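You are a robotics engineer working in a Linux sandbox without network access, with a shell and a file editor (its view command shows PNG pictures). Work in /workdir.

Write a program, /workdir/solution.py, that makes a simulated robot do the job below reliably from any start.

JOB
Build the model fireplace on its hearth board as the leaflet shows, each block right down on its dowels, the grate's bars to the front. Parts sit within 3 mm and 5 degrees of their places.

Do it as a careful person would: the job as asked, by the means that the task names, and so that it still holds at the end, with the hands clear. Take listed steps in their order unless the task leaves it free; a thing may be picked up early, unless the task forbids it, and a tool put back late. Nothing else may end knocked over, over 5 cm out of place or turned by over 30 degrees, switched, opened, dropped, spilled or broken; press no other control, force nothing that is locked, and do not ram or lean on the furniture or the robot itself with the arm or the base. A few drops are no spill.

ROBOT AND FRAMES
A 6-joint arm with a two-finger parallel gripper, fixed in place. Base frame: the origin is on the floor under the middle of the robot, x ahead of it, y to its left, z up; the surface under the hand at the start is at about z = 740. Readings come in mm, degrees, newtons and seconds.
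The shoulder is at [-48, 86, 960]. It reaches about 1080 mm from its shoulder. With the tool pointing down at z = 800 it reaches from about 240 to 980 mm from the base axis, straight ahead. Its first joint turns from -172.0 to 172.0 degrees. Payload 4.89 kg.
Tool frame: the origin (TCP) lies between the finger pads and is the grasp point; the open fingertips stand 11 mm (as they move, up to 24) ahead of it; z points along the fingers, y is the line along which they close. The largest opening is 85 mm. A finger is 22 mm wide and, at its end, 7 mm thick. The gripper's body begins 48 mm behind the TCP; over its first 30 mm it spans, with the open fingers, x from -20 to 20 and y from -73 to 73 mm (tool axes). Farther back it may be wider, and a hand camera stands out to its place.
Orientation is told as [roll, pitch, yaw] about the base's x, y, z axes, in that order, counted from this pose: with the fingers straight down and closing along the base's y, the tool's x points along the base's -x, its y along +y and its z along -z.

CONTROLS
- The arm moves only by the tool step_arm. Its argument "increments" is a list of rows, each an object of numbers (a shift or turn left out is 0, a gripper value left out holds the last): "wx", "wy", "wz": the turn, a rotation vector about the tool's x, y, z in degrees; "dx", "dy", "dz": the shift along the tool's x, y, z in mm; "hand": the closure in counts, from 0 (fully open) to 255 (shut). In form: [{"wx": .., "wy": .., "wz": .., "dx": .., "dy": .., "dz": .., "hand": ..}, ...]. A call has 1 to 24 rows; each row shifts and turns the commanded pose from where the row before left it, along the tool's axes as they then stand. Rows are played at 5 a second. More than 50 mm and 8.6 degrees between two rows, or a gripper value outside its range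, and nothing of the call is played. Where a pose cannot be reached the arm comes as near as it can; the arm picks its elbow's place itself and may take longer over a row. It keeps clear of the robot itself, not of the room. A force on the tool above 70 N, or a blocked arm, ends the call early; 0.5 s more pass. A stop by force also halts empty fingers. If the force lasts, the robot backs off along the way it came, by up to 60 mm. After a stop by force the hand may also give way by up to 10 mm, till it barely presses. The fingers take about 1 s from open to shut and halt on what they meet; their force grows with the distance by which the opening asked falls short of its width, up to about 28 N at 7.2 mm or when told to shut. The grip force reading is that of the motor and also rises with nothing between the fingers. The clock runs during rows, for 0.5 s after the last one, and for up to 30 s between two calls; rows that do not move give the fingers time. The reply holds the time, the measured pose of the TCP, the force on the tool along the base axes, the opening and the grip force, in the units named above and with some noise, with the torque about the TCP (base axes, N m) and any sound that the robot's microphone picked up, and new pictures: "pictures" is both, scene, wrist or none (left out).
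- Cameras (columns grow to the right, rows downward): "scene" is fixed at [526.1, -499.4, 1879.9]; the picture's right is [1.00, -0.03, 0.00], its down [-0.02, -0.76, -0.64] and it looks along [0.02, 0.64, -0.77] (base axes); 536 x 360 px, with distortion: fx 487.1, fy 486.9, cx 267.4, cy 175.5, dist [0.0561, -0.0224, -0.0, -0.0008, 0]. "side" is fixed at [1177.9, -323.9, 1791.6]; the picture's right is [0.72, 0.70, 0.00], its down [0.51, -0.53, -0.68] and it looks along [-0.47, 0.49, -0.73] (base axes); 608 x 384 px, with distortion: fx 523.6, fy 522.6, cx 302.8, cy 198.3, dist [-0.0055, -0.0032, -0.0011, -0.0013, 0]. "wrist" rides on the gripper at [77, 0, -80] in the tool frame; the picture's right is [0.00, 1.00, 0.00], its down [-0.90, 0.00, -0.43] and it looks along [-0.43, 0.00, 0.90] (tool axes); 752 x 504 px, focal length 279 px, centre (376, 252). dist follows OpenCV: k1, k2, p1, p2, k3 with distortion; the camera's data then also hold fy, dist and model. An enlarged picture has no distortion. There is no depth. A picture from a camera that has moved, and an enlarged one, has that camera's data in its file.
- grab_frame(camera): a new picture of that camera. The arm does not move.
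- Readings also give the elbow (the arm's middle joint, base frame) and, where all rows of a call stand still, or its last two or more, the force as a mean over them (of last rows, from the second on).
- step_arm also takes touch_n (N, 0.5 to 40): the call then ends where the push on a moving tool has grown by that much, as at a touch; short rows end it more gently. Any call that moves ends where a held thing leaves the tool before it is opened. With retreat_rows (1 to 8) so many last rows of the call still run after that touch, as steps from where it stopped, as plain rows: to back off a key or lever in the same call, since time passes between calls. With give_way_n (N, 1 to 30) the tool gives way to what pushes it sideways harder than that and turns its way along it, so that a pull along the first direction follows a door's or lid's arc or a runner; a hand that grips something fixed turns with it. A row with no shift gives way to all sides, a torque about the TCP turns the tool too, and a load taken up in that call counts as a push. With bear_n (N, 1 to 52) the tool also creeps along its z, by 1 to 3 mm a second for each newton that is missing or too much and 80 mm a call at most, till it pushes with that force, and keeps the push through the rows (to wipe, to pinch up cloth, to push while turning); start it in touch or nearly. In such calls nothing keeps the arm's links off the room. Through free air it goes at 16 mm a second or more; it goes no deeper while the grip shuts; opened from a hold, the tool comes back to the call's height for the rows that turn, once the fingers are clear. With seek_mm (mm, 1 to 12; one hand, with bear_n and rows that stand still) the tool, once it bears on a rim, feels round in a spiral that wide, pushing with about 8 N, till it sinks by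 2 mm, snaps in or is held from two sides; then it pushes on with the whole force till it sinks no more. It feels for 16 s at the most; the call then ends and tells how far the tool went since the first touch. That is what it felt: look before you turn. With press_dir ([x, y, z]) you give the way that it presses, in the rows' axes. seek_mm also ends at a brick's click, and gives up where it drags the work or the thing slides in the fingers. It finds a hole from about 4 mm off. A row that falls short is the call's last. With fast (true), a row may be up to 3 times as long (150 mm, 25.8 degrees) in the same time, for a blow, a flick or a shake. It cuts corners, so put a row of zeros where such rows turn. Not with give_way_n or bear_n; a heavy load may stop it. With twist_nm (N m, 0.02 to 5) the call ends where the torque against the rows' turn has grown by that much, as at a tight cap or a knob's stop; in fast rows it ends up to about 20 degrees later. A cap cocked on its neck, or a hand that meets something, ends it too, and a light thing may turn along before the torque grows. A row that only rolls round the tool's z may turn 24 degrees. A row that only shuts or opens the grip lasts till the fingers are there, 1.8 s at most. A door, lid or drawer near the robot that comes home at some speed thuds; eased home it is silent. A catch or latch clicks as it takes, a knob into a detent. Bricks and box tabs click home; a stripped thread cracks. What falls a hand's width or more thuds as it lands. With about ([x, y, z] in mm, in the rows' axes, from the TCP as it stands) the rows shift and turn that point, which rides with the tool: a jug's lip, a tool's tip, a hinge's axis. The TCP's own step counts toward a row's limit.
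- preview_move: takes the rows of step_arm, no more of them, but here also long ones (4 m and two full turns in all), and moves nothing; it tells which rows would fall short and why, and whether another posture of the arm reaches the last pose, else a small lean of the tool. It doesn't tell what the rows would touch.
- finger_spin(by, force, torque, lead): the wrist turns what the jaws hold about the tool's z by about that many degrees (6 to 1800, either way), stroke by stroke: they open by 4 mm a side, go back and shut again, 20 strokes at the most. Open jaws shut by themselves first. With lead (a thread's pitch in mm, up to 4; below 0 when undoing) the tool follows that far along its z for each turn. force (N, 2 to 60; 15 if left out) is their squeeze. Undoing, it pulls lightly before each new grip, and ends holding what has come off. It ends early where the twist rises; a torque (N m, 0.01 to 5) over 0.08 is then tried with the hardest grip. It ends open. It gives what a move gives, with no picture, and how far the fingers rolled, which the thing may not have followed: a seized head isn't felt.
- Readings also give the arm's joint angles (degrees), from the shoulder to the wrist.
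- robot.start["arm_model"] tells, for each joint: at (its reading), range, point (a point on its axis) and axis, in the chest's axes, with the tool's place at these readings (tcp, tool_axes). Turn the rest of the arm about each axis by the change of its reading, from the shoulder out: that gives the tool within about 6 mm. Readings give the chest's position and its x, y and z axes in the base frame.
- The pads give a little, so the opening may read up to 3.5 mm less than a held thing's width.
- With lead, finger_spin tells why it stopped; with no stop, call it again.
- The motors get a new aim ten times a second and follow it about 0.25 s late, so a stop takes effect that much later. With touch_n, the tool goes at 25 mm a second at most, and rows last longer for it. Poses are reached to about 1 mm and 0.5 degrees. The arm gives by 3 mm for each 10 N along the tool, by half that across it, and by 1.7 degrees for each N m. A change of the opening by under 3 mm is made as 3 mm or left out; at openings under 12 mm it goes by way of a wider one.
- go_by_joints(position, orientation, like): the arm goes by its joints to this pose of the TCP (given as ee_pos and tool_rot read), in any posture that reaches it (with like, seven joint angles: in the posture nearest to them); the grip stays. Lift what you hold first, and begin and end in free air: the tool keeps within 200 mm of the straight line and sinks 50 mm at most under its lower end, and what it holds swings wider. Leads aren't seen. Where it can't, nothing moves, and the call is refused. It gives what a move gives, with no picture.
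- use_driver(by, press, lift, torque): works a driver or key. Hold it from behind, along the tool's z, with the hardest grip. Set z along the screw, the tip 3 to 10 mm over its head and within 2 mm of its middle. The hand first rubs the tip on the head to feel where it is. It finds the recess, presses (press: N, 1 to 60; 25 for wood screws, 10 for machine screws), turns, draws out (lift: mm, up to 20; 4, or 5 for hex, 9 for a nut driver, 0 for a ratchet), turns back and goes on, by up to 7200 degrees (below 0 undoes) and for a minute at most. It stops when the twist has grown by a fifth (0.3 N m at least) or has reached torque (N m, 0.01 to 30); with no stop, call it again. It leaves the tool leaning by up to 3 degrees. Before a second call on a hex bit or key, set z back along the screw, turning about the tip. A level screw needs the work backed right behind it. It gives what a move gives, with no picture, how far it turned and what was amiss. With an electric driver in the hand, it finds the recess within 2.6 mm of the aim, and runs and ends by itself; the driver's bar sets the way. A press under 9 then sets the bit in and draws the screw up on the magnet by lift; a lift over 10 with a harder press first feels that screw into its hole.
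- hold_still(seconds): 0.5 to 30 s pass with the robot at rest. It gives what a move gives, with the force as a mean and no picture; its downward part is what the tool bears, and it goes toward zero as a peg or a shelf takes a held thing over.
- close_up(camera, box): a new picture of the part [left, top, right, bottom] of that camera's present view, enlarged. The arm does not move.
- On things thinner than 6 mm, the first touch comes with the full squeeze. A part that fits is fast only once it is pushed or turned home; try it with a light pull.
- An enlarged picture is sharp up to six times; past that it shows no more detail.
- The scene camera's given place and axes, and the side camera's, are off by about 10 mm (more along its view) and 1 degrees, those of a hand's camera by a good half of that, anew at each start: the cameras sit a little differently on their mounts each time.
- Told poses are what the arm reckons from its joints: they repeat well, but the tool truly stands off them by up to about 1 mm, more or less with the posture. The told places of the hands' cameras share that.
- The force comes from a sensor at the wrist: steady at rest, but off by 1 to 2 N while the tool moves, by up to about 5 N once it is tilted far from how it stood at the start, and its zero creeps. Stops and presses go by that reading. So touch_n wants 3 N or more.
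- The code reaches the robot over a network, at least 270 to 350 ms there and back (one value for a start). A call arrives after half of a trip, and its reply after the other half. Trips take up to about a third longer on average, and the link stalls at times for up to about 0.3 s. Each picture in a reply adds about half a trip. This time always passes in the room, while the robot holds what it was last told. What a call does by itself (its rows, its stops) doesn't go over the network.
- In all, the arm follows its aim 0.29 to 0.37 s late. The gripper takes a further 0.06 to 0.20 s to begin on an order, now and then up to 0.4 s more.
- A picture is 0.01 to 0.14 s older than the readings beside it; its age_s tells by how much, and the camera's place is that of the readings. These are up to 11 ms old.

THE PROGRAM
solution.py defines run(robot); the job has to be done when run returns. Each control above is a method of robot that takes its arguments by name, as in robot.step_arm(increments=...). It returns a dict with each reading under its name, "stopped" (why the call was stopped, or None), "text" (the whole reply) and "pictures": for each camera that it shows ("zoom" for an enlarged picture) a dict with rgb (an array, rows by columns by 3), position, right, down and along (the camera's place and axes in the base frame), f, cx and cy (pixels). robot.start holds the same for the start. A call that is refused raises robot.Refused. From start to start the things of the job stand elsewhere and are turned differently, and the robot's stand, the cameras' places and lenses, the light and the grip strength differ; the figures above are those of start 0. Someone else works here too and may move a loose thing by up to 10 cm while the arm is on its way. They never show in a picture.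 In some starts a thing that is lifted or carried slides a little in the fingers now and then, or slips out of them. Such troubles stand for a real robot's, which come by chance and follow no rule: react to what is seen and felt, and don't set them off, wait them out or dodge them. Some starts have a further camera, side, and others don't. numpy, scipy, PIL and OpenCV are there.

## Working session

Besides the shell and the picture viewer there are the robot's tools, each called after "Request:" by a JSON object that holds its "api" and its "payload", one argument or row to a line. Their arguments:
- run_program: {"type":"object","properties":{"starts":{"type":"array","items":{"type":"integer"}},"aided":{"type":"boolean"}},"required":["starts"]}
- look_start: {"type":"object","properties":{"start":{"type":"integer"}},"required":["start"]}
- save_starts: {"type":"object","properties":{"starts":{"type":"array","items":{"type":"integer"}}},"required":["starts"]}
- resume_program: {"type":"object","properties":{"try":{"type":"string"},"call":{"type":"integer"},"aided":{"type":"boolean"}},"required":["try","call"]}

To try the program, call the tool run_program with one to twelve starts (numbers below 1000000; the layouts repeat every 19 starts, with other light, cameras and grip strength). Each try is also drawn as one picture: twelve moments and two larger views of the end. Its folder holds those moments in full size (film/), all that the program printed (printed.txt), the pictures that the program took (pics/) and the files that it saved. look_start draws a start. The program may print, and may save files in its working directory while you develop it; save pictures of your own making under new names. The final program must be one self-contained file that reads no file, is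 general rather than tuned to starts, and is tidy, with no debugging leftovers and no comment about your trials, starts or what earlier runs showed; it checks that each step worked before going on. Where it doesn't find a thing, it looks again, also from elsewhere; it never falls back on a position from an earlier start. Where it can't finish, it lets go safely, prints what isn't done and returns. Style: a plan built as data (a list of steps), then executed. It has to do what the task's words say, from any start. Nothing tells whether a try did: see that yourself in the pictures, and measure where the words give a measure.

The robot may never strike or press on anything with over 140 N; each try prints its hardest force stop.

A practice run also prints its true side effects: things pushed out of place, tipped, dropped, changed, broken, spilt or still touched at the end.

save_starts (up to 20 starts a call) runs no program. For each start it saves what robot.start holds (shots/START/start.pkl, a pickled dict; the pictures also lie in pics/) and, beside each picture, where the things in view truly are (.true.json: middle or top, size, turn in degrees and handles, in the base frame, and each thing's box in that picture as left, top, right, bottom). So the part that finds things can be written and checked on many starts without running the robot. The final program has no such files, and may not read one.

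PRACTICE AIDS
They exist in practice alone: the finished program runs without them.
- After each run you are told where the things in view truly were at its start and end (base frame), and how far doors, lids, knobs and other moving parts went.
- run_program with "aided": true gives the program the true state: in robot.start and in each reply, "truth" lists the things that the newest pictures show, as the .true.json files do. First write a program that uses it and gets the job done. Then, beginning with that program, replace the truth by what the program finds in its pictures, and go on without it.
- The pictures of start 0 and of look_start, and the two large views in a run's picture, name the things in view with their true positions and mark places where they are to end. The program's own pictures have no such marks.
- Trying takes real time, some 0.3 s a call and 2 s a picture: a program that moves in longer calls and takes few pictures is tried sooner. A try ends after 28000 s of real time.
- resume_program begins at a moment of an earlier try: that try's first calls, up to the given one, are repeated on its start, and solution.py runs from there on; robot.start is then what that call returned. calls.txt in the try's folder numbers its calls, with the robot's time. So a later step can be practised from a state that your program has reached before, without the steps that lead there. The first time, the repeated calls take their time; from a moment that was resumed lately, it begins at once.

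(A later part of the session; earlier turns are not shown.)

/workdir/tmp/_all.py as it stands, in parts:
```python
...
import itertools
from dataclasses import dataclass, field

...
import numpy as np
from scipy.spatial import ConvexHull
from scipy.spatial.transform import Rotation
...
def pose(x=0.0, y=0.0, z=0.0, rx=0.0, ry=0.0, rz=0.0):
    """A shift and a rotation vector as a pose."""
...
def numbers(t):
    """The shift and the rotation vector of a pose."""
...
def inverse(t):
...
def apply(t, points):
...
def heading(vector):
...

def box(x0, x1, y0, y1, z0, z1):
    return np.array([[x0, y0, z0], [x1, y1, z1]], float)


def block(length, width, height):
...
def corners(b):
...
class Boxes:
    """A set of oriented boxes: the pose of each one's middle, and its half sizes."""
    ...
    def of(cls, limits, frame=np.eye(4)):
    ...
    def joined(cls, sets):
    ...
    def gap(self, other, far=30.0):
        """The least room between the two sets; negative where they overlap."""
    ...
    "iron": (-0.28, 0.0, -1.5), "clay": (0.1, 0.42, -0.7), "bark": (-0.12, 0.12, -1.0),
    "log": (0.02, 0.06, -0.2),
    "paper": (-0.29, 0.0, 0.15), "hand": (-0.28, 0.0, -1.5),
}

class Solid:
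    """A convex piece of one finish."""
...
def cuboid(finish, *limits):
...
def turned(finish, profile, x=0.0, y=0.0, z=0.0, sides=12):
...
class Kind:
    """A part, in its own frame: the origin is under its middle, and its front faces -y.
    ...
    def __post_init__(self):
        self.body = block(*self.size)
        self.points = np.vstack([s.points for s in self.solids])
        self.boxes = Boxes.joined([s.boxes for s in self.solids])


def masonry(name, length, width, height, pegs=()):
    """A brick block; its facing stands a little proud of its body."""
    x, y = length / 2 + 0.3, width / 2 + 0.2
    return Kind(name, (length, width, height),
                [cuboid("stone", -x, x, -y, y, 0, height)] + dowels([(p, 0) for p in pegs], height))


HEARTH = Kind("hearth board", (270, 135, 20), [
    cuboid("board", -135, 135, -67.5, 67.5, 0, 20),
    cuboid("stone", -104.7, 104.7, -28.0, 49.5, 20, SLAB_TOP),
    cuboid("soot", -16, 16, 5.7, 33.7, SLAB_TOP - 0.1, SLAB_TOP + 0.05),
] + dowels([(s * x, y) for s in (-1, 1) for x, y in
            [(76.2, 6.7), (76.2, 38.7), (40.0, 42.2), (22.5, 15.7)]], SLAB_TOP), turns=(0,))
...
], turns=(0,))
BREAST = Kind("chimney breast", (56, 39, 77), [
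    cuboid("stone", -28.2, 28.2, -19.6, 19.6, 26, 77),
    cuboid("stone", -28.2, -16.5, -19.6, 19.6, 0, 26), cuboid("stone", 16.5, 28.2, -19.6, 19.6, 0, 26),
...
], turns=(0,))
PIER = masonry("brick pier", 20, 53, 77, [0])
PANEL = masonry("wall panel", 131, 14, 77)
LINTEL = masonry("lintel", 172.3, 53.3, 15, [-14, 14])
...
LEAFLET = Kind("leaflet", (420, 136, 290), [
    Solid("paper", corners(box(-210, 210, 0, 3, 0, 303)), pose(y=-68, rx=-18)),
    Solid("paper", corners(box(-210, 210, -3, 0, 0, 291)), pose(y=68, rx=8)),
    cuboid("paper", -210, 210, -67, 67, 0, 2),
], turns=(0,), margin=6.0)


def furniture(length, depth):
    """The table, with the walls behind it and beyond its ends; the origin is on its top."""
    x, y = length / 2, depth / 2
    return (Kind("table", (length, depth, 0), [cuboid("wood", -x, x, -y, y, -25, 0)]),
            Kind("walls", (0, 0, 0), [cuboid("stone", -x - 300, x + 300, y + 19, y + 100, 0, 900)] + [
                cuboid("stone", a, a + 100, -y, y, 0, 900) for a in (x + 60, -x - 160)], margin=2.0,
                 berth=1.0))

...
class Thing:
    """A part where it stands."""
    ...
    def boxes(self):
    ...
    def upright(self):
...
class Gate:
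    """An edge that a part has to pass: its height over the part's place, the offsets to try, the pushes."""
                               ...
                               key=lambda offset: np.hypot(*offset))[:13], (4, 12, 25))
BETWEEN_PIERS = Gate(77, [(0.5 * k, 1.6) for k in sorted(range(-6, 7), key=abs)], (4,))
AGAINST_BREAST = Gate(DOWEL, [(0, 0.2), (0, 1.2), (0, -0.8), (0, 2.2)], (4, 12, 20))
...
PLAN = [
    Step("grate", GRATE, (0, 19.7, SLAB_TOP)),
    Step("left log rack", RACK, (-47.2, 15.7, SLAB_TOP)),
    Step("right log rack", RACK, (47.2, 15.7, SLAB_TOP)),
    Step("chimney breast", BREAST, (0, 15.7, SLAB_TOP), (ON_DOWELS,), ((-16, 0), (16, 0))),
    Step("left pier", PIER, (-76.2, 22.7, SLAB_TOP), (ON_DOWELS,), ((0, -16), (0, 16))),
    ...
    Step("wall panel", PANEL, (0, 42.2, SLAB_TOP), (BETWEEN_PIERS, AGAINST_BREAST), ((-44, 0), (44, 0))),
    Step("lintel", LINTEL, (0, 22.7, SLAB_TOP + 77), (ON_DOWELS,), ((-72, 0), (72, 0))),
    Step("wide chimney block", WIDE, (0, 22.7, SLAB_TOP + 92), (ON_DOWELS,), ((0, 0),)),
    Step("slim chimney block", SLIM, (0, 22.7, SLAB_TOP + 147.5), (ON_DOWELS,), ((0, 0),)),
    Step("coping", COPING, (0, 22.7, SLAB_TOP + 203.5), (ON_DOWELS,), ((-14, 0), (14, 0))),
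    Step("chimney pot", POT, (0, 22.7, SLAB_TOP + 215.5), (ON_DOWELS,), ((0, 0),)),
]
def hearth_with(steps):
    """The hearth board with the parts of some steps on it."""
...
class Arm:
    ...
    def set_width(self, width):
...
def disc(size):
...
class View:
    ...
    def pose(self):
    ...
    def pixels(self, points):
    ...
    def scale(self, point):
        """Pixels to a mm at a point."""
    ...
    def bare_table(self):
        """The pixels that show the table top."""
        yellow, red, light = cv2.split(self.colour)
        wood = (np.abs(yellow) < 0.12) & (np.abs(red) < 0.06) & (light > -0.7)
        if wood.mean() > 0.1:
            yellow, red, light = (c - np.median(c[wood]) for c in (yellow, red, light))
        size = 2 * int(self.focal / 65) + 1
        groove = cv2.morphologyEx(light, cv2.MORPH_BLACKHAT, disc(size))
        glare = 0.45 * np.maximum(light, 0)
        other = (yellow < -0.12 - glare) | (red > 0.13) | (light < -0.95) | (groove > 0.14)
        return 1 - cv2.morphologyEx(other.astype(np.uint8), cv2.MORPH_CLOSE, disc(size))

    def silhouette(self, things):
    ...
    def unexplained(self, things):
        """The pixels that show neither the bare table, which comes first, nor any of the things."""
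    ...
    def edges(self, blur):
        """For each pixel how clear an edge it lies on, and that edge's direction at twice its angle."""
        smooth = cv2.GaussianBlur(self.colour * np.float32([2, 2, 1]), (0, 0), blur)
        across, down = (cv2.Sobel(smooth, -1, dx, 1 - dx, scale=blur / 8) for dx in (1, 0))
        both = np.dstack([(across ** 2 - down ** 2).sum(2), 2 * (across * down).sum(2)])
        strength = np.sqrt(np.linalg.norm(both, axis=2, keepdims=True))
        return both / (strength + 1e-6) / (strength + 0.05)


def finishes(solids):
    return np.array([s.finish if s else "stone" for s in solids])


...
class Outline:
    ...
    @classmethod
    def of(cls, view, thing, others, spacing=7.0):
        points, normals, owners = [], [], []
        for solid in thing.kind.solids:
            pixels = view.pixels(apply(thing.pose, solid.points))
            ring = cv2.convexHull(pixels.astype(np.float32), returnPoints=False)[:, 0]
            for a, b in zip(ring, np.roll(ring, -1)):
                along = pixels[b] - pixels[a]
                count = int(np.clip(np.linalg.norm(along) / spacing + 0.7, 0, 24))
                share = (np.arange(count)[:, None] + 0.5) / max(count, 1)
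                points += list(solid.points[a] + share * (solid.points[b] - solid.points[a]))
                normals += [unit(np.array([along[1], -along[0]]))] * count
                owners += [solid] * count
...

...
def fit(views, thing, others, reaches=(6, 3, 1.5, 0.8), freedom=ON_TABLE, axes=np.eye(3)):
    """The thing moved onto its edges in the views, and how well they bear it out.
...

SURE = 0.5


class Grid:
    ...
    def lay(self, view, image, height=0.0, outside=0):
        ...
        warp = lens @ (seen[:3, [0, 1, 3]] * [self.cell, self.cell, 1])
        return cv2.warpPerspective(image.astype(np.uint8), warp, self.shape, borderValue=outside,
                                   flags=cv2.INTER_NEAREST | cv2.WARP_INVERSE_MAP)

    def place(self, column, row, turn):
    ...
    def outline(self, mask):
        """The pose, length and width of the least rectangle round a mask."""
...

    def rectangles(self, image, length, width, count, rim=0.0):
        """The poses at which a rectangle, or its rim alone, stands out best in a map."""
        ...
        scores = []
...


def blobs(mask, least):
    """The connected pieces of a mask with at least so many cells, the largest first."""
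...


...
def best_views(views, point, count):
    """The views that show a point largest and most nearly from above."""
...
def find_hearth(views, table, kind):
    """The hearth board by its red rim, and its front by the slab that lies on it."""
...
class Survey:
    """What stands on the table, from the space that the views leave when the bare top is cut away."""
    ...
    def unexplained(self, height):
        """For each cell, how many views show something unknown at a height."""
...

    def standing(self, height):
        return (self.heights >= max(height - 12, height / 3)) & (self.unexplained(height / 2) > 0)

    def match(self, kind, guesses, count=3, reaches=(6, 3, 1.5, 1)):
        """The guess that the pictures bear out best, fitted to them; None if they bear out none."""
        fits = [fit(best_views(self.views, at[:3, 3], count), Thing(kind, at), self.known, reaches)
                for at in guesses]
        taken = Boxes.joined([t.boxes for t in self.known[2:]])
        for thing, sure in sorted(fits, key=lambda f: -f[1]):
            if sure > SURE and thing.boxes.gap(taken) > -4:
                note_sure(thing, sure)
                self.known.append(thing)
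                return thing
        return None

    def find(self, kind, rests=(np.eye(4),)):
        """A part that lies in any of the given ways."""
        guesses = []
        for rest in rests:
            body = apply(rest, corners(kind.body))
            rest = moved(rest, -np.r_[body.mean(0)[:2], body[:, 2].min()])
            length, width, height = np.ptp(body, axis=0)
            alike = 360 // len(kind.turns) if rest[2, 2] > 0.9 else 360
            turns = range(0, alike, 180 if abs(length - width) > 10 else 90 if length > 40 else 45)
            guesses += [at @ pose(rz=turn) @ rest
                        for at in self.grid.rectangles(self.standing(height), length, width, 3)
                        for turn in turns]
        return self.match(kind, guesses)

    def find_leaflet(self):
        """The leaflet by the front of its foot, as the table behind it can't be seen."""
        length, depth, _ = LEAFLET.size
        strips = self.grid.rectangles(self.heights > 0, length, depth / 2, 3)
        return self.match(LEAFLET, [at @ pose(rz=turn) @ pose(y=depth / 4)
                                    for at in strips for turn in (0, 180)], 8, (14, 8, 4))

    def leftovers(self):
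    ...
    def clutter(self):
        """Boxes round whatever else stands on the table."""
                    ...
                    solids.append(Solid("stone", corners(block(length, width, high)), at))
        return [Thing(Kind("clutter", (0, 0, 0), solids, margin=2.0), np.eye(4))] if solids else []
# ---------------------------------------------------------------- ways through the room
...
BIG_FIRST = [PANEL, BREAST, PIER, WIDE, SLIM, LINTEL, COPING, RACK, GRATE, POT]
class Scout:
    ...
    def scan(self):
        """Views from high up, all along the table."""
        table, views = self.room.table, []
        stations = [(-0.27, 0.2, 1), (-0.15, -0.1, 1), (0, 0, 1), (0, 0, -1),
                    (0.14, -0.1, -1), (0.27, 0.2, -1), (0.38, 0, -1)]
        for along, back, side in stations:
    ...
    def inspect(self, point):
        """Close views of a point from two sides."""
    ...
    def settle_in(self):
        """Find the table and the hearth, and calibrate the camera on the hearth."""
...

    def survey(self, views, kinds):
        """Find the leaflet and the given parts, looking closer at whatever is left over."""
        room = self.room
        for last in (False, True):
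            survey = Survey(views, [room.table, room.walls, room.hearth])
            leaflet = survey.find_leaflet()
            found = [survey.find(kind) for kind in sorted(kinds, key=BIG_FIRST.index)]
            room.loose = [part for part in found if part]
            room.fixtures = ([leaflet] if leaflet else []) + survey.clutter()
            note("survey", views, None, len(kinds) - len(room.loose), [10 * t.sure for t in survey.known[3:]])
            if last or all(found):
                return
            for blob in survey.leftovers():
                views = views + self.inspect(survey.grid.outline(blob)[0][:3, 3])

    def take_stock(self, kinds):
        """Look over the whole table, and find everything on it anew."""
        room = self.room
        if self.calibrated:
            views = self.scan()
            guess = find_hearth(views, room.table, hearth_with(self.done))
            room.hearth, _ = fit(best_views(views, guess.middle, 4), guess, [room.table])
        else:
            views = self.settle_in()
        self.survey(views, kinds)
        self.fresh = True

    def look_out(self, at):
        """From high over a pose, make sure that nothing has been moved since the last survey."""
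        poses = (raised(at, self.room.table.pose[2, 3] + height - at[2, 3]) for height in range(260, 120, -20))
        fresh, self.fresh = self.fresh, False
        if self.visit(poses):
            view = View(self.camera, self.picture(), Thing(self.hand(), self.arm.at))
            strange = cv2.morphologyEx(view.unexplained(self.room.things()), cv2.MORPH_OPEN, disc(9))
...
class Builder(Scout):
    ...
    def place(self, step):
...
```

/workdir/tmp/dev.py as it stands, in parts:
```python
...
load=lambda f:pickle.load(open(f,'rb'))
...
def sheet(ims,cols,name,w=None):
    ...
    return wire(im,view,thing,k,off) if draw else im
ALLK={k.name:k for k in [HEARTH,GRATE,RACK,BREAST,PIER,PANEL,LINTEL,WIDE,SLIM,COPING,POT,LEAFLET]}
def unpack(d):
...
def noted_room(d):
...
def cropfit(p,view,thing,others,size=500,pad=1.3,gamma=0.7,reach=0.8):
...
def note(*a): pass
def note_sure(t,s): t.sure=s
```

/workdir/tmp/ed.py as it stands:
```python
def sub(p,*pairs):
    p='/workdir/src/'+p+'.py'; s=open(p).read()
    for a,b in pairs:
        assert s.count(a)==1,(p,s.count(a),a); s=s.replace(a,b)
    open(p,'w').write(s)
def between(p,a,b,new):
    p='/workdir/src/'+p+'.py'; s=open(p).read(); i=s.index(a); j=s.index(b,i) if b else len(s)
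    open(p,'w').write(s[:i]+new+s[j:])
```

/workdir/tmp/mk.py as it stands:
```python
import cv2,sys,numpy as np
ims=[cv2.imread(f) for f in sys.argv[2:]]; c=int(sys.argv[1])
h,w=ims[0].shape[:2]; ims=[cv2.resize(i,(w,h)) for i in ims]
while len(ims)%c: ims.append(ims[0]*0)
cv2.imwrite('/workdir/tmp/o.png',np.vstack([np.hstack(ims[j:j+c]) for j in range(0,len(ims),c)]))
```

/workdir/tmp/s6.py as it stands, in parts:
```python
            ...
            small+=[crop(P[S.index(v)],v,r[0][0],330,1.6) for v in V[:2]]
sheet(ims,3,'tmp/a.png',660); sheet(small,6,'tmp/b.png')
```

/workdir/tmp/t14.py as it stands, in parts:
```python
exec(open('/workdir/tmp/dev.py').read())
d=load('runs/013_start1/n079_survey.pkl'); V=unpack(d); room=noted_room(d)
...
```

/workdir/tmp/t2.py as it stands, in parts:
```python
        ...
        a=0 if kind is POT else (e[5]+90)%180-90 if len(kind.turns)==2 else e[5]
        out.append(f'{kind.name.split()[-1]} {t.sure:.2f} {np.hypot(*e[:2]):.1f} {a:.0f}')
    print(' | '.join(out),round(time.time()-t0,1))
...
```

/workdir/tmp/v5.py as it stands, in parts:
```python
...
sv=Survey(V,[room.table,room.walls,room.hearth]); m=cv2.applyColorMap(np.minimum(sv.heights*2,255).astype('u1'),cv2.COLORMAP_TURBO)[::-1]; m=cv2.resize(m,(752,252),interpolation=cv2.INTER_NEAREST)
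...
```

```bash
cd /workdir && python3 - <<'E'
exec(open('tmp/ed.py').read())
sub('40_vision',("other = (yellow < -0.12 - glare) | (red > 0.13)","other = (yellow < -0.12 - glare) | (yellow > 0.4) | (red > 0.13)"))
sub('20_parts',
 ("(56, 39, 77), [\n    cuboid(\"stone\", -28.2, 28.2, -19.6, 19.6, 26, 77),","(56, 39, 77.5), [\n    cuboid(\"stone\", -28.2, 28.2, -19.6, 19.6, 26, 77.5),"),
 ("20, 53, 77, [0])","20, 53, 77.5, [0])"),("131, 14, 77)","131, 14, 77.5)"),("Gate(77,","Gate(77.5,"),
 ("SLAB_TOP + 77)","SLAB_TOP + 77.5)"),("SLAB_TOP + 92)","SLAB_TOP + 92.5)"),("SLAB_TOP + 147.5)","SLAB_TOP + 148)"),("SLAB_TOP + 203.5)","SLAB_TOP + 204)"),("SLAB_TOP + 215.5)","SLAB_TOP + 216)"),
 ("], turns=(0,), margin=6.0)\n",'''], turns=(0,), margin=6.0)
GLUE = Kind("glue bottle", (66, 42, 175), [
    Solid("paper", turned("paper", [(31, 0), (33, 8), (33, 95), (16, 125)], sides=16).points * [1, 0.64, 1]),
    turned("cap", [(15, 125), (15, 140)]), turned("cap", [(7, 140), (3, 175)]),
], margin=5.0)
TAPE = Kind("tape roll", (112, 112, 25), [
    Solid("tape", [apply(pose(rz=a), [r, 0, z]) for r in (40, 56) for a in (-23, -8, 8, 23) for z in (0, 25)],
          pose(rz=turn)) for turn in range(0, 360, 45)
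], turns=tuple(range(0, 360, 45)), margin=2.0)
'''),
 ('''    "log": (0.02, 0.06, -0.2),
    "paper": (-0.29, 0.0, 0.15), "hand": (-0.28, 0.0, -1.5),
''','''    "log": (0.02, 0.06, -0.2), "paper": (-0.29, 0.0, 0.15), "tape": (-0.24, -0.03, 0.1),
    "cap": (0.55, -0.18, -0.3), "hand": (-0.28, 0.0, -1.5),
'''),
 ('''        self.boxes = Boxes.joined([s.boxes for s in self.solids])
''','''        self.boxes = Boxes.joined([s.boxes for s in self.solids])

    @functools.cached_property
    def rests(self):
        """The poses in which the part can lie on a table, with its middle over the origin; upright first."""
        planes, middle = ConvexHull(self.points).equations, self.body.mean(0)
        found = []
        for plane in sorted(planes, key=lambda p: p[2]):
            height = -plane[:3] @ middle - plane[3]
            steady = (planes[:, :3] @ (middle + height * plane[:3]) + planes[:, 3]).max() < 0.05
            alike = [-rest[2, :3] @ apply(pose(rz=turn), plane[:3]) for rest in found for turn in self.turns]
            if steady and max(alike, default=0) < 0.95:
                found.append(pose(z=height) @ facing_down(plane[:3]) @ pose(*-middle))
        return found
'''))
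sub('10_geom',("def box(",'''def facing_down(normal):
    """The least turn that makes a direction point straight down."""
    axis = np.cross(normal, [0, 0, -1]) + [1e-9, 0, 0]
    return pose(0, 0, 0, *(axis / np.linalg.norm(axis) * np.degrees(np.arccos(np.clip(-normal[2], -1, 1)))))


def box('''))
between('45_search',"    def standing(self, height):","    def find_leaflet",'''    def standing(self, height):
        mask = np.uint8((self.heights >= min(max(height - 12, height / 3), 60)) & (self.unexplained(min(height / 2, 30)) > 0))
        return cv2.morphologyEx(mask, cv2.MORPH_CLOSE, disc(5))

    def match(self, kind, guesses, least=SURE, count=3, reaches=(6, 3, 1.5, 1)):
        """The guess that the pictures bear out best, fitted to them; None if they bear out none."""
        fits = [fit(best_views(self.views, at[:3, 3], count), Thing(kind, at), self.known, reaches)
                for at in guesses]
        taken = Boxes.joined([t.boxes for t in self.known[2:]])
        for thing, sure in sorted(fits, key=lambda f: -f[1]):
            if sure > least and thing.boxes.gap(taken) > -4:
                note_sure(thing, sure)
                self.known.append(thing)
                return thing
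        return None

    def guesses(self, kind, rest):
        """Where a part that lies in a given way may be."""
        length, width, height = np.ptp(apply(rest, corners(kind.body)), axis=0)
        alike = 360 // len(kind.turns) if abs(rest[2, 2]) > 0.99 else 360
        turns = range(0, alike, 180 if abs(length - width) > 10 else 90 if length > 40 else 45)
        return [at @ pose(rz=turn) @ rest
                for at in self.grid.rectangles(self.standing(height), length, width, 3) for turn in turns]

    def find(self, kind, least=CLEAR):
        """A part that stands upright."""
        return self.match(kind, self.guesses(kind, kind.rests[0]), least)

    def find_fallen(self, kind):
        """A part that lies in any way."""
        return self.match(kind, [at for rest in kind.rests for at in self.guesses(kind, rest)], count=5)

''')
sub('45_search',("SURE = 0.5\n","SURE, CLEAR = 0.5, 0.6\n"),("for turn in (0, 180)], 8, (14, 8, 4))","for turn in (0, 180)], SURE, 8, (14, 8, 4))"))
sub('60_scout',("stations = [(-0.27, 0.2, 1),","stations = [(-0.38, -0.1, 1), (-0.27, 0.2, 1),"),("        table, views = self.room.table, []\n","        table, views = self.room.table, []\n        self.arm.set_width(0)\n"))
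between('60_scout',"    def survey(self","    def take_stock",'''    def survey(self, views, kinds):
        """Find the things that stand about, and the given parts as far as they stand upright."""
        room = self.room
        survey = Survey(views, [room.table, room.walls, room.hearth])
        fixtures = [survey.find_leaflet(), survey.find(TAPE, SURE), survey.find(GLUE, 0.35)]
        room.loose = list(filter(None, (survey.find(kind) for kind in sorted(kinds, key=BIG_FIRST.index))))
        room.fixtures = list(filter(None, fixtures + [survey.clutter()]))
        note("survey", views, None, len(kinds) - len(room.loose), [10 * t.sure for t in survey.known[3:]])
        return survey

    def missing(self, kinds):
        return list((Counter(kinds) - Counter(part.kind for part in self.room.loose)).elements())

''')
sub('60_scout',("        self.survey(views, kinds)\n        self.fresh = True\n",'''        trusted = kinds[1:] if after_setback else kinds
        survey = self.survey(views, trusted)
        if self.missing(kinds):
            for blob in survey.leftovers()[:4]:
                views = views + self.inspect(survey.grid.outline(blob)[0][:3, 3])
            survey = self.survey(views, trusted)
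            for kind in sorted(self.missing(kinds), key=BIG_FIRST.index):
                room.loose += filter(None, [survey.find_fallen(kind)])
            room.fixtures = [t for t in survey.known[3:] + [survey.clutter()] if t and t not in room.loose]
            note("fallen", None, None, len(self.missing(kinds)), [10 * t.sure for t in survey.known[-2:]])
        self.fresh = True
'''),("        if self.calibrated:\n","        after_setback = self.calibrated\n        if after_setback:\n"))
sub('45_search',('''return [Thing(Kind("clutter", (0, 0, 0), solids, margin=2.0), np.eye(4))] if solids else []''','''return Thing(Kind("clutter", (0, 0, 0), solids, margin=2.0), np.eye(4)) if solids else None'''))
sub('00_head',("from dataclasses","from collections import Counter\nfrom dataclasses"))
E
sed -i 's/POT,LEAFLET\]}/POT,LEAFLET,GLUE,TAPE]}/; s/elif n==.leaflet.: room.fixtures.append(Thing(LEAFLET,p))/elif n in("leaflet","glue bottle","tape roll"): room.fixtures.append(Thing(ALLK[n],p))/' tmp/dev.py
cat > tmp/t15.py <<'E'
exec(open('/workdir/tmp/dev.py').read())
# re-run the survey on saved survey notes
for f in sys.argv[1:]:
    t0=time.time(); d=load(f); V=unpack(d); room=noted_room(d); sv=Survey(V,[room.table,room.walls,room.hearth]); T=inverse(room.table.pose); out=[]
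    kinds=sorted([s.kind for s in PLAN if s.name not in d['done']],key=BIG_FIRST.index); miss=[]
    for t,n in [(sv.find_leaflet(),'leaf'),(sv.find(TAPE,SURE),'tape'),(sv.find(GLUE,.2),'glue')]:
        out.append(f'{n} {t.sure:.2f} {numbers(T@t.pose)[[0,1,5]].round()}' if t else n+' NONE')
    for k in kinds:
        t=sv.find(k)
        if t: out.append(f'{t.sure:.2f}')
        else: miss.append(k)
    for k in miss:
        t=sv.find_fallen(k); out.append(f'FALLEN {k.name} '+(f'{t.sure:.2f} {t.middle.round()} up{t.pose[2,:3].round(1)}' if t else 'NONE'))
    print(f[5:22],' '.join(out),'left',[int(b.sum()) for b in sv.leftovers()],round(time.time()-t0))
E
python3 - <<'E'
exec(open('/workdir/tmp/dev.py').read())
for k in BIG_FIRST: print(k.name,[r[2,:3].round(2).tolist() for r in k.rests])
E
python3 tmp/t15.py runs/013_start8/n02[89]_survey.pkl runs/013_start1/n079_survey.pkl runs/013_start3/n025_survey.pkl & python3 tmp/t15.py runs/013_start7/n0{03,57,58}_survey.pkl runs/013_start3/n003_survey.pkl; wait
```

```text
wall panel [[0.0, 0.0, 1.0], [0.0, 1.0, 0.0], [-1.0, 0.0, 0.0], [0.0, 0.0, -1.0]]
chimney breast [[0.0, 0.0, 1.0], [0.0, 0.99, 0.12], [1.0, 0.0, 0.0], [-1.0, 0.0, 0.0], [0.0, -1.0, 0.0], [0.0, 0.94, -0.33], [0.0, 0.0, -1.0]]
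brick pier [[0.0, 0.0, 1.0], [0.0, 1.0, 0.0], [1.0, 0.0, 0.0], [0.0, 0.27, -0.96]]
wide chimney block [[0.0, 0.0, 1.0], [-1.0, 0.0, 0.0], [0.0, 1.0, 0.0], [-0.48, 0.0, -0.88], [0.0, -0.29, -0.96]]
slim chimney block [[0.0, 0.0, 1.0], [-1.0, 0.0, 0.0], [0.0, 1.0, 0.0], [0.0, -0.43, -0.9], [0.0, 0.0, -1.0]]
lintel [[0.0, 0.0, 1.0], [1.0, 0.0, 0.0], [0.0, -1.0, 0.0], [0.0, -0.27, -0.96]]
chimney coping [[0.0, 0.0, 1.0], [0.0, 1.0, 0.0], [-1.0, 0.0, 0.0], [0.0, 0.34, -0.94], [-0.25, 0.0, -0.97]]
log rack [[0.0, 0.0, 1.0], [-1.0, 0.0, 0.0], [1.0, 0.0, 0.0], [0.0, -1.0, 0.0], [0.0, 1.0, 0.0], [0.0, 0.0, -1.0]]
fire grate [[0.0, 0.0, 1.0], [-1.0, 0.02, -0.0], [1.0, 0.02, -0.0], [0.0, 1.0, 0.0], [0.0, -1.0, 0.0], [0.0, 0.41, -0.91]]
chimney pot [[0.0, 0.0, 1.0], [-0.99, 0.13, 0.0], [0.0, 0.0, -1.0]]
013_start7/n003_s leaf 0.85 [  0. 180.  -1.] tape 0.66 [510. 156.  54.] glue 0.58 [-520.  165.   22.] 0.86 0.73 0.95 0.82 0.85 0.83 0.77 0.95 0.76 0.75 1.00 FALLEN chimney pot NONE left [111] 8
013_start7/n057_s leaf 0.96 [  1. 179.  -1.] tape 0.64 [510. 156.  10.] glue NONE 0.86 0.86 0.96 0.89 0.77 1.00 FALLEN chimney pot NONE left [] 4
013_start7/n058_s leaf 0.96 [  1. 179.  -1.] tape NONE glue NONE 0.86 0.86 0.96 0.89 0.77 1.00 FALLEN chimney pot NONE left [790, 41, 30] 4
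013_start3/n003_s leaf 0.89 [  4. 142.  -6.] tape 0.55 [511. 156.   2.] glue 0.60 [-519.  165.   22.] 0.86 0.91 0.88 0.71 0.85 0.88 0.80 0.85 0.82 0.85 0.96 FALLEN chimney breast NONE left [790] 10
013_start8/n028_s leaf 0.96 [ -1. 175.  -0.] tape 0.58 [510. 156.  33.] glue NONE 0.84 0.76 0.74 0.67 0.61 0.83 0.86 0.87 0.96 FALLEN log rack 0.73 [300. 531. 752.] up[ 0.  0. -1.] left [] 7
013_start8/n029_s leaf 0.96 [ -1. 175.  -0.] tape NONE glue NONE 0.85 0.76 0.74 0.67 0.61 0.83 0.86 0.82 0.70 0.96 left [1014, 106, 46, 33] 5
013_start1/n079_s leaf 0.92 [ 12. 184.  -0.] tape NONE glue NONE 0.78 0.88 0.91 0.70 0.93 FALLEN wall panel 0.76 [535. 494. 747.] up[0. 1. 0.] left [1855, 961] 6
013_start3/n025_s leaf 0.88 [  5. 141.  -6.] tape 0.52 [512. 156.   2.] glue NONE 0.81 0.85 0.87 0.83 0.89 0.71 0.82 1.00 FALLEN chimney breast NONE FALLEN brick pier 0.83 [437. 559. 779.] up[0. 0. 1.] left [730] 8
```

```bash
cd /workdir && python3 tmp/v5.py runs/013_start7/n058_survey.pkl; cp tmp/o.png tmp/a.png; cat > tmp/t16.py <<'E'
exec(open('/workdir/tmp/dev.py').read())
d=load(sys.argv[1]); V=unpack(d); room=noted_room(d); sv=Survey(V,[room.table,room.walls,room.hearth]); sv.find_leaflet(); kind=ALLK[sys.argv[2]]; ims=[]; F=[]
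for k in sys.argv[3:]: sv.find(ALLK[k])
for at in sv.guesses(kind,kind.rests[0]):
    vs=best_views(V,at[:3,3],3); th,q=fit(vs,Thing(kind,at),sv.known,(6,3,1.5,1)); print(numbers(at)[[0,1,5]].round(),numbers(th.pose)[[0,1,5]].round(),round(q,2)); F.append((q,th,vs))
q,th,vs=max(F,key=lambda f:f[0])
sheet([cropfit(v.picture,v,th,sv.known,400,reach=1.5) for v in vs],3,'tmp/b.png')
E
python3 tmp/t16.py runs/013_start3/n003_survey.pkl "chimney breast" "wall panel"; python3 tmp/t16.py runs/013_start7/n058_survey.pkl "tape roll"
```

```text
(1200.4246826171875, 473.5188903808594, 0)
[585. 509. -27.] [585. 510. -22.] 0.18
[585. 509. 153.] [585. 511. 158.] 0.22
[771.  84. -36.] [767.  86. -39.] 0.17
[771.  84. 144.] [767.  87. 136.] 0.21
[755.  65. -36.] [753.  66. -31.] 0.0
[755.  65. 144.] [751.  62. 139.] 0.05
[1039.  183.   98.] [1038.  182.   90.] 0.02
[1100.  198.  129.] [1101.  195.  126.] 0.04
[629. 700. 111.] [629. 700. 109.] 0.0
```

View /workdir/tmp/a.png

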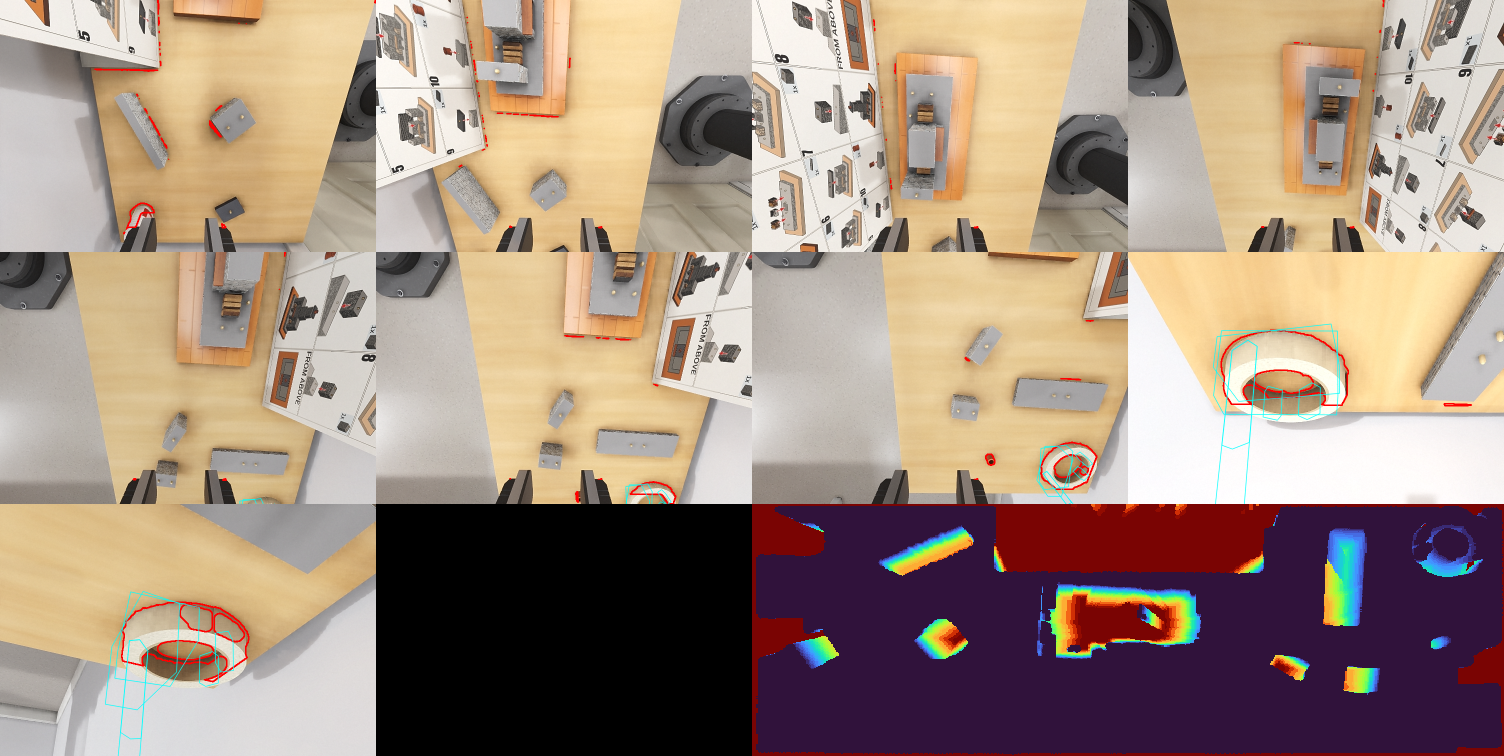

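```bash
cd /workdir && python3 - <<'E'
exec(open('tmp/ed.py').read())
sub('45_search',("cv2.warpPerspective(image.astype(np.uint8), warp","cv2.warpPerspective(image.astype(np.float32), warp"))
between('45_search',"    def rectangles(self","def blobs",'''    def rectangles(self, area, length, width, count, rim=np.inf, edges=None):
        """The poses at which a rectangle, or its rim alone, best fits a map of areas and one of edges."""
        reach = int((np.hypot(length, width) / 2 + 12) / self.cell)
        x, y = np.mgrid[-reach:reach + 1, -reach:reach + 1][::-1] * self.cell
        turns = np.arange(0, 180, np.clip(300 / max(length, width), 2, 15))
        size = [fft.next_fast_len(n + reach) for n in area.shape]
        maps = [fft.fft2(m, size) for m in ([area] if edges is None else [area, edges])]
        best, turn = np.zeros((2, *area.shape), np.float32)
        for angle in turns:
            c, s = np.cos(np.radians(angle)), np.sin(np.radians(angle))
            along, across = np.abs(c * x + s * y) - length / 2, np.abs(c * y - s * x) - width / 2
            out = np.maximum(along, across)
            inner, outer, line = (out < -1) & (out > -rim), (out > 2) & (out < 9), np.exp(-(out / self.cell) ** 2)
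            kernels = [inner / inner.sum() - 0.6 * outer / outer.sum(),
                       2 * line / line.sum() * np.sign(along - across) * complex(c, -s) ** 2]
            score = fft.ifft2(sum(m * fft.fft2(k.astype(np.complex64), size) for m, k in zip(maps, kernels)))
            score = score.real[reach:, reach:][:area.shape[0], :area.shape[1]]
            turn[score > best] = angle
            best = np.maximum(best, score)
        for _ in range(count):
            _, score, _, (column, row) = cv2.minMaxLoc(best)
            if score > 0.25:
                yield self.place(column, row, turn[row, column])
            cv2.circle(best, (column, row), int((min(length, width) / 4 + 4) / self.cell), 0, -1)


''')
between('45_search',"    def standing(self, height):","    def match(self",'''    def layer(self, height, beside):
        """At a height: the share of the views that show something unknown, and their edges there."""
        area, edges, count = 0, 0, 0.5
        for view in self.views:
            free = 1 - view.silhouette(beside + [view.hand])
            laid = self.grid.lay(view, np.dstack([view.lines, view.unexplained(self.known), free]), height)
            turn = np.exp(2j * np.radians(heading(view.pose[:3, 0] @ self.grid.frame[:3, :3])))
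            edges = edges + (laid[..., 0] - 1j * laid[..., 1]) * laid[..., 3] * np.complex64(turn)
            area, count = area + laid[..., 2], count + laid[..., 3]
        return area / count, edges / count

''')
between('45_search',"    def guesses(self","    def find(self",'''    def guesses(self, kind, rest):
        """Where a part that lies in a given way may be, by the face that is then on top."""
        length, width, height = np.ptp(apply(rest, corners(kind.body)), axis=0)
        alike = 360 // len(kind.turns) if abs(rest[2, 2]) > 0.99 else 360
        area, edges = self.layer(height, self.known[2:])
        return [at @ pose(rz=turn) @ rest for at in self.grid.rectangles(area, length, width, 3, edges=edges)
                for turn in range(0, alike, 180 if abs(length - width) > 8 else 90)]

''')
sub('00_head',("from scipy.spatial import ConvexHull","from scipy import fft\nfrom scipy.spatial import ConvexHull"))
sub('40_vision',('''        return both / (strength + 1e-6) / (strength + 0.05)
''','''        return both / (strength + 1e-6) / (strength + 0.05)

    @functools.cached_property
    def lines(self):
        return self.edges(self.focal / 280)
'''))
sub('20_parts',('"glue bottle", (66, 42, 175)','"glue bottle", (66, 42, 60)'))
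E
python3 tmp/t15.py runs/013_start8/n02[89]_survey.pkl runs/013_start1/n079_survey.pkl runs/013_start3/n025_survey.pkl & python3 tmp/t15.py runs/013_start7/n0{03,57,58}_survey.pkl runs/013_start3/n003_survey.pkl; wait
```

```text
013_start8/n028_s leaf 0.96 [ -1. 175.  -0.] tape 0.61 [511. 156.  93.] glue NONE 0.85 0.74 0.76 0.67 0.64 0.84 0.84 0.87 0.91 0.96 left [] 5
013_start8/n029_s leaf 0.96 [ -1. 175.  -0.] tape 0.67 [510. 155.  -0.] glue NONE 0.85 0.74 0.76 0.67 0.64 0.84 0.84 0.82 0.69 0.96 left [] 5
013_start1/n079_s leaf 0.92 [ 12. 184.  -0.] tape 0.52 [510. 156.  11.] glue NONE 0.75 0.85 0.91 0.69 0.95 FALLEN wall panel 0.77 [535. 494. 747.] up[0. 1. 0.] left [961] 6
013_start3/n025_s leaf 0.88 [  5. 141.  -6.] tape 0.59 [511. 156. 126.] glue NONE 0.85 0.71 0.85 0.81 0.89 0.83 0.88 0.97 0.85 0.88 left [] 4
013_start7/n003_s leaf 0.85 [  0. 180.  -1.] tape 0.64 [510. 156.  39.] glue NONE 0.87 0.75 0.94 0.82 0.85 0.83 0.76 0.97 0.75 0.74 1.00 FALLEN chimney pot NONE left [1138, 111] 7
013_start7/n057_s leaf 0.96 [  1. 179.  -1.] tape 0.69 [510. 156. 142.] glue NONE 0.84 0.87 0.96 0.89 0.77 1.00 FALLEN chimney pot NONE left [] 4
013_start7/n058_s leaf 0.96 [  1. 179.  -1.] tape 0.62 [510. 155. 166.] glue NONE 0.84 0.87 0.96 0.89 0.77 1.00 FALLEN chimney pot NONE left [] 4
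013_start3/n003_s leaf 0.89 [  4. 142.  -6.] tape NONE glue NONE 0.86 0.72 0.93 0.88 0.82 0.87 0.89 0.80 0.84 0.82 0.88 0.92 left [1173, 735, 234] 6
```

```bash
cd /workdir && python3 tmp/t16.py runs/013_start3/n003_survey.pkl "tape roll"; cp tmp/b.png tmp/m0.png; python3 tmp/t16.py runs/013_start1/n079_survey.pkl "glue bottle"; cp tmp/b.png tmp/m1.png; python3 tmp/t16.py runs/013_start7/n057_survey.pkl "chimney pot" "wall panel" "brick pier" "wide chimney block" "slim chimney block" lintel "chimney coping" "tape roll"; python3 tmp/mk.py 1 tmp/m0.png tmp/m1.png tmp/b.png
```

```text
[1206.  120.   86.] [1224.  120.   86.] 0.44
[1082.  168.  -42.] [1082.  169.  -54.] 0.05
[1035.  209.  -45.] [1040.  208.  -47.] 0.06
[873. -35.  91.] [872. -36.  98.] 0.06
[417. 279.  10.] [417. 278.   5.] 0.0
[873. -52.  91.] [871. -54.  83.] 0.05
[1080.    6.  -30.] [1080.    6.  -30.] 0.0
[1069.   11.  -15.] [1069.   11.  -15.] 0.0
[515. 826. -45.] [515. 826. -45.] 0.0
```

```bash
cd /workdir && python3 - <<'E'
exec(open('tmp/ed.py').read())
between('20_parts','GLUE = Kind','TAPE = Kind','')
sub('20_parts',('    "cap": (0.55, -0.18, -0.3), "hand"','    "hand"'))
sub('40_vision',("def of(cls, view, thing, others, spacing=7.0):\n        points, normals, owners = [], [], []\n","def of(cls, view, thing, others):\n        points, normals, owners = [], [], []\n        spacing = np.clip(max(thing.kind.size) * view.scale(thing.middle) / 6, 3, 7)\n"),
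 ("""            for a, b in zip(ring, np.roll(ring, -1)):
                along = pixels[b] - pixels[a]
                count = int(np.clip(np.linalg.norm(along) / spacing + 0.7, 0, 24))
""","""            sides = pixels[np.roll(ring, -1)] - pixels[ring]
            due = np.cumsum(np.minimum(np.linalg.norm(sides, axis=1) / spacing, 24)).round().astype(int)
            for a, b, along, count in zip(ring, np.roll(ring, -1), sides, np.diff(due, prepend=0)):
"""))
between('45_search',"    def find(self","    def find_fallen",'''    def find(self, kind):
        """A part that stands upright."""
        return self.match(kind, self.guesses(kind, kind.rests[0]), CLEAR)

''')
between('45_search',"    def find_leaflet",None,'''    def find_fixtures(self):
        """The roll of tape, and the leaflet by the front of its foot, as the table behind it can't be seen."""
        length, depth, _ = LEAFLET.size
        feet = [at @ pose(rz=turn) @ pose(y=depth / 4) for turn in (0, 180)
                for at in self.grid.rectangles(np.float32(self.heights > 0), length, depth / 2, 3)]
        self.match(LEAFLET, feet, SURE, 8, (14, 8, 4))
        self.match(TAPE, self.guesses(TAPE, np.eye(4)), SURE, 3, (14, 8, 4, 2))

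    def leftovers(self, views=2):
        """The spots where at least so many views show something unknown."""
        unknown = np.uint8((self.heights > 0) & (self.unexplained(6) >= views))
        return blobs(cv2.morphologyEx(cv2.morphologyEx(unknown, cv2.MORPH_CLOSE, disc(3)), cv2.MORPH_OPEN, disc(5)), 30)

    def clutter(self):
        """Boxes round whatever else stands on the table."""
        solids = []
        for blob in self.leftovers():
            for low, high in [(0, 30), (30, 60), (60, 90), (90, 200)]:
                if (blob & (self.heights > low)).sum() > 20:
                    at, length, width = self.grid.outline(blob & (self.heights > low))
                    solids.append(Solid("stone", corners(block(length + 10, width + 10, high)), at))
        return [Thing(Kind("clutter", (0, 0, 0), solids), np.eye(4))] if solids else []
''')
between('60_scout',"    def survey(self","    def take_stock",'''    def survey(self, views, kinds, fallen=()):
        """Find the things that stand about. Returns the survey, and the kinds that it did not find."""
        room = self.room
        survey = Survey(views, [room.table, room.walls, room.hearth])
        survey.find_fixtures()
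        fixtures = survey.known[3:]
        missing = [kind for kind in sorted(kinds, key=BIG_FIRST.index) if not survey.find(kind)]
        if fallen:
            missing = [kind for kind in sorted(missing + fallen, key=BIG_FIRST.index) if not survey.find_fallen(kind)]
        room.loose = survey.known[3 + len(fixtures):]
        room.fixtures = fixtures + survey.clutter()
        note("survey", views, None, len(missing), [10 * t.sure for t in survey.known[3:]])
        return survey, missing

''')
between('60_scout',"    def take_stock(self","    def look_out",'''    def take_stock(self, kinds):
        """Find everything on the table anew. After a setback the first kind may lie in any way."""
        room = self.room
        doubtful = kinds[:1] if self.calibrated else []
        if self.calibrated:
            views = self.scan()
            guess = find_hearth(views, room.table, hearth_with(self.done))
            room.hearth, _ = fit(best_views(views, guess.middle, 4), guess, [room.table])
        else:
            views = self.settle_in()
        survey, missing = self.survey(views, kinds[len(doubtful):])
        if missing or doubtful:
            for blob in survey.leftovers(1)[:4]:
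                views = views + self.inspect(survey.grid.outline(blob)[0][:3, 3])
            self.survey(views, kinds[len(doubtful):], doubtful, closely=True)
        self.fresh = True

''')
sub('60_scout',("kinds, fallen=()):","kinds, doubtful=(), closely=False):"),("        if fallen:\n            missing = [kind for kind in sorted(missing + fallen, key","        if closely:\n            missing = [kind for kind in sorted(missing + doubtful, key"))
E
sed -i 's/,GLUE,TAPE/,TAPE/' tmp/dev.py; sed -i 's/sv.find_leaflet()/sv.find_fixtures()/' tmp/t16.py
python3 - <<'E'
s=open('/workdir/tmp/t15.py').read()
a=s.index("    for t,n in"); b=s.index("    for k in kinds")
s=s[:a]+"    sv.find_fixtures(); out+=[f'{t.kind.name[:4]} {t.sure:.2f}' for t in sv.known[3:]]\n"+s[b:]
s=s.replace("for b in sv.leftovers()]","for b in sv.leftovers()],[int(b.sum()) for b in sv.leftovers(1)]")
open('/workdir/tmp/t15.py','w').write(s)
E
python3 tmp/t15.py runs/013_start8/n02[89]_survey.pkl runs/013_start1/n079_survey.pkl runs/013_start3/n025_survey.pkl & python3 tmp/t15.py runs/013_start7/n0{03,57,58}_survey.pkl runs/013_start3/n003_survey.pkl; wait
```

```text
013_start8/n028_s leaf 0.96 tape 0.61 0.82 0.75 0.75 0.65 0.67 0.83 0.82 0.85 0.89 0.95 left [] [467, 52] 5
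013_start8/n029_s leaf 0.96 tape 0.73 0.82 0.75 0.75 0.65 0.67 0.83 0.82 0.86 0.67 0.95 left [] [399, 52] 6
013_start1/n079_s leaf 0.92 tape 0.60 0.76 0.78 0.89 0.69 0.92 FALLEN wall panel 0.77 [535. 494. 747.] up[0. 1. 0.] left [967] [969, 32] 7
013_start3/n025_s leaf 0.88 tape 0.54 0.84 0.68 0.83 0.82 0.85 0.80 0.86 1.00 0.85 0.78 left [] [489] 5
013_start7/n003_s leaf 0.85 tape 0.63 0.88 0.74 0.91 0.81 0.83 0.82 0.76 0.95 0.82 0.79 0.99 0.87 left [1139] [1197] 8
013_start7/n057_s leaf 0.96 tape 0.69 0.83 0.89 0.94 0.79 0.77 1.00 0.97 left [] [474] 4
013_start7/n058_s leaf 0.96 tape 0.64 0.83 0.89 0.94 0.79 0.77 1.00 0.97 left [] [474] 5
013_start3/n003_s leaf 0.89 tape 0.58 0.87 0.67 0.89 0.84 0.73 0.88 0.85 0.80 0.90 0.84 0.81 0.85 left [1174] [1245, 32] 8
```

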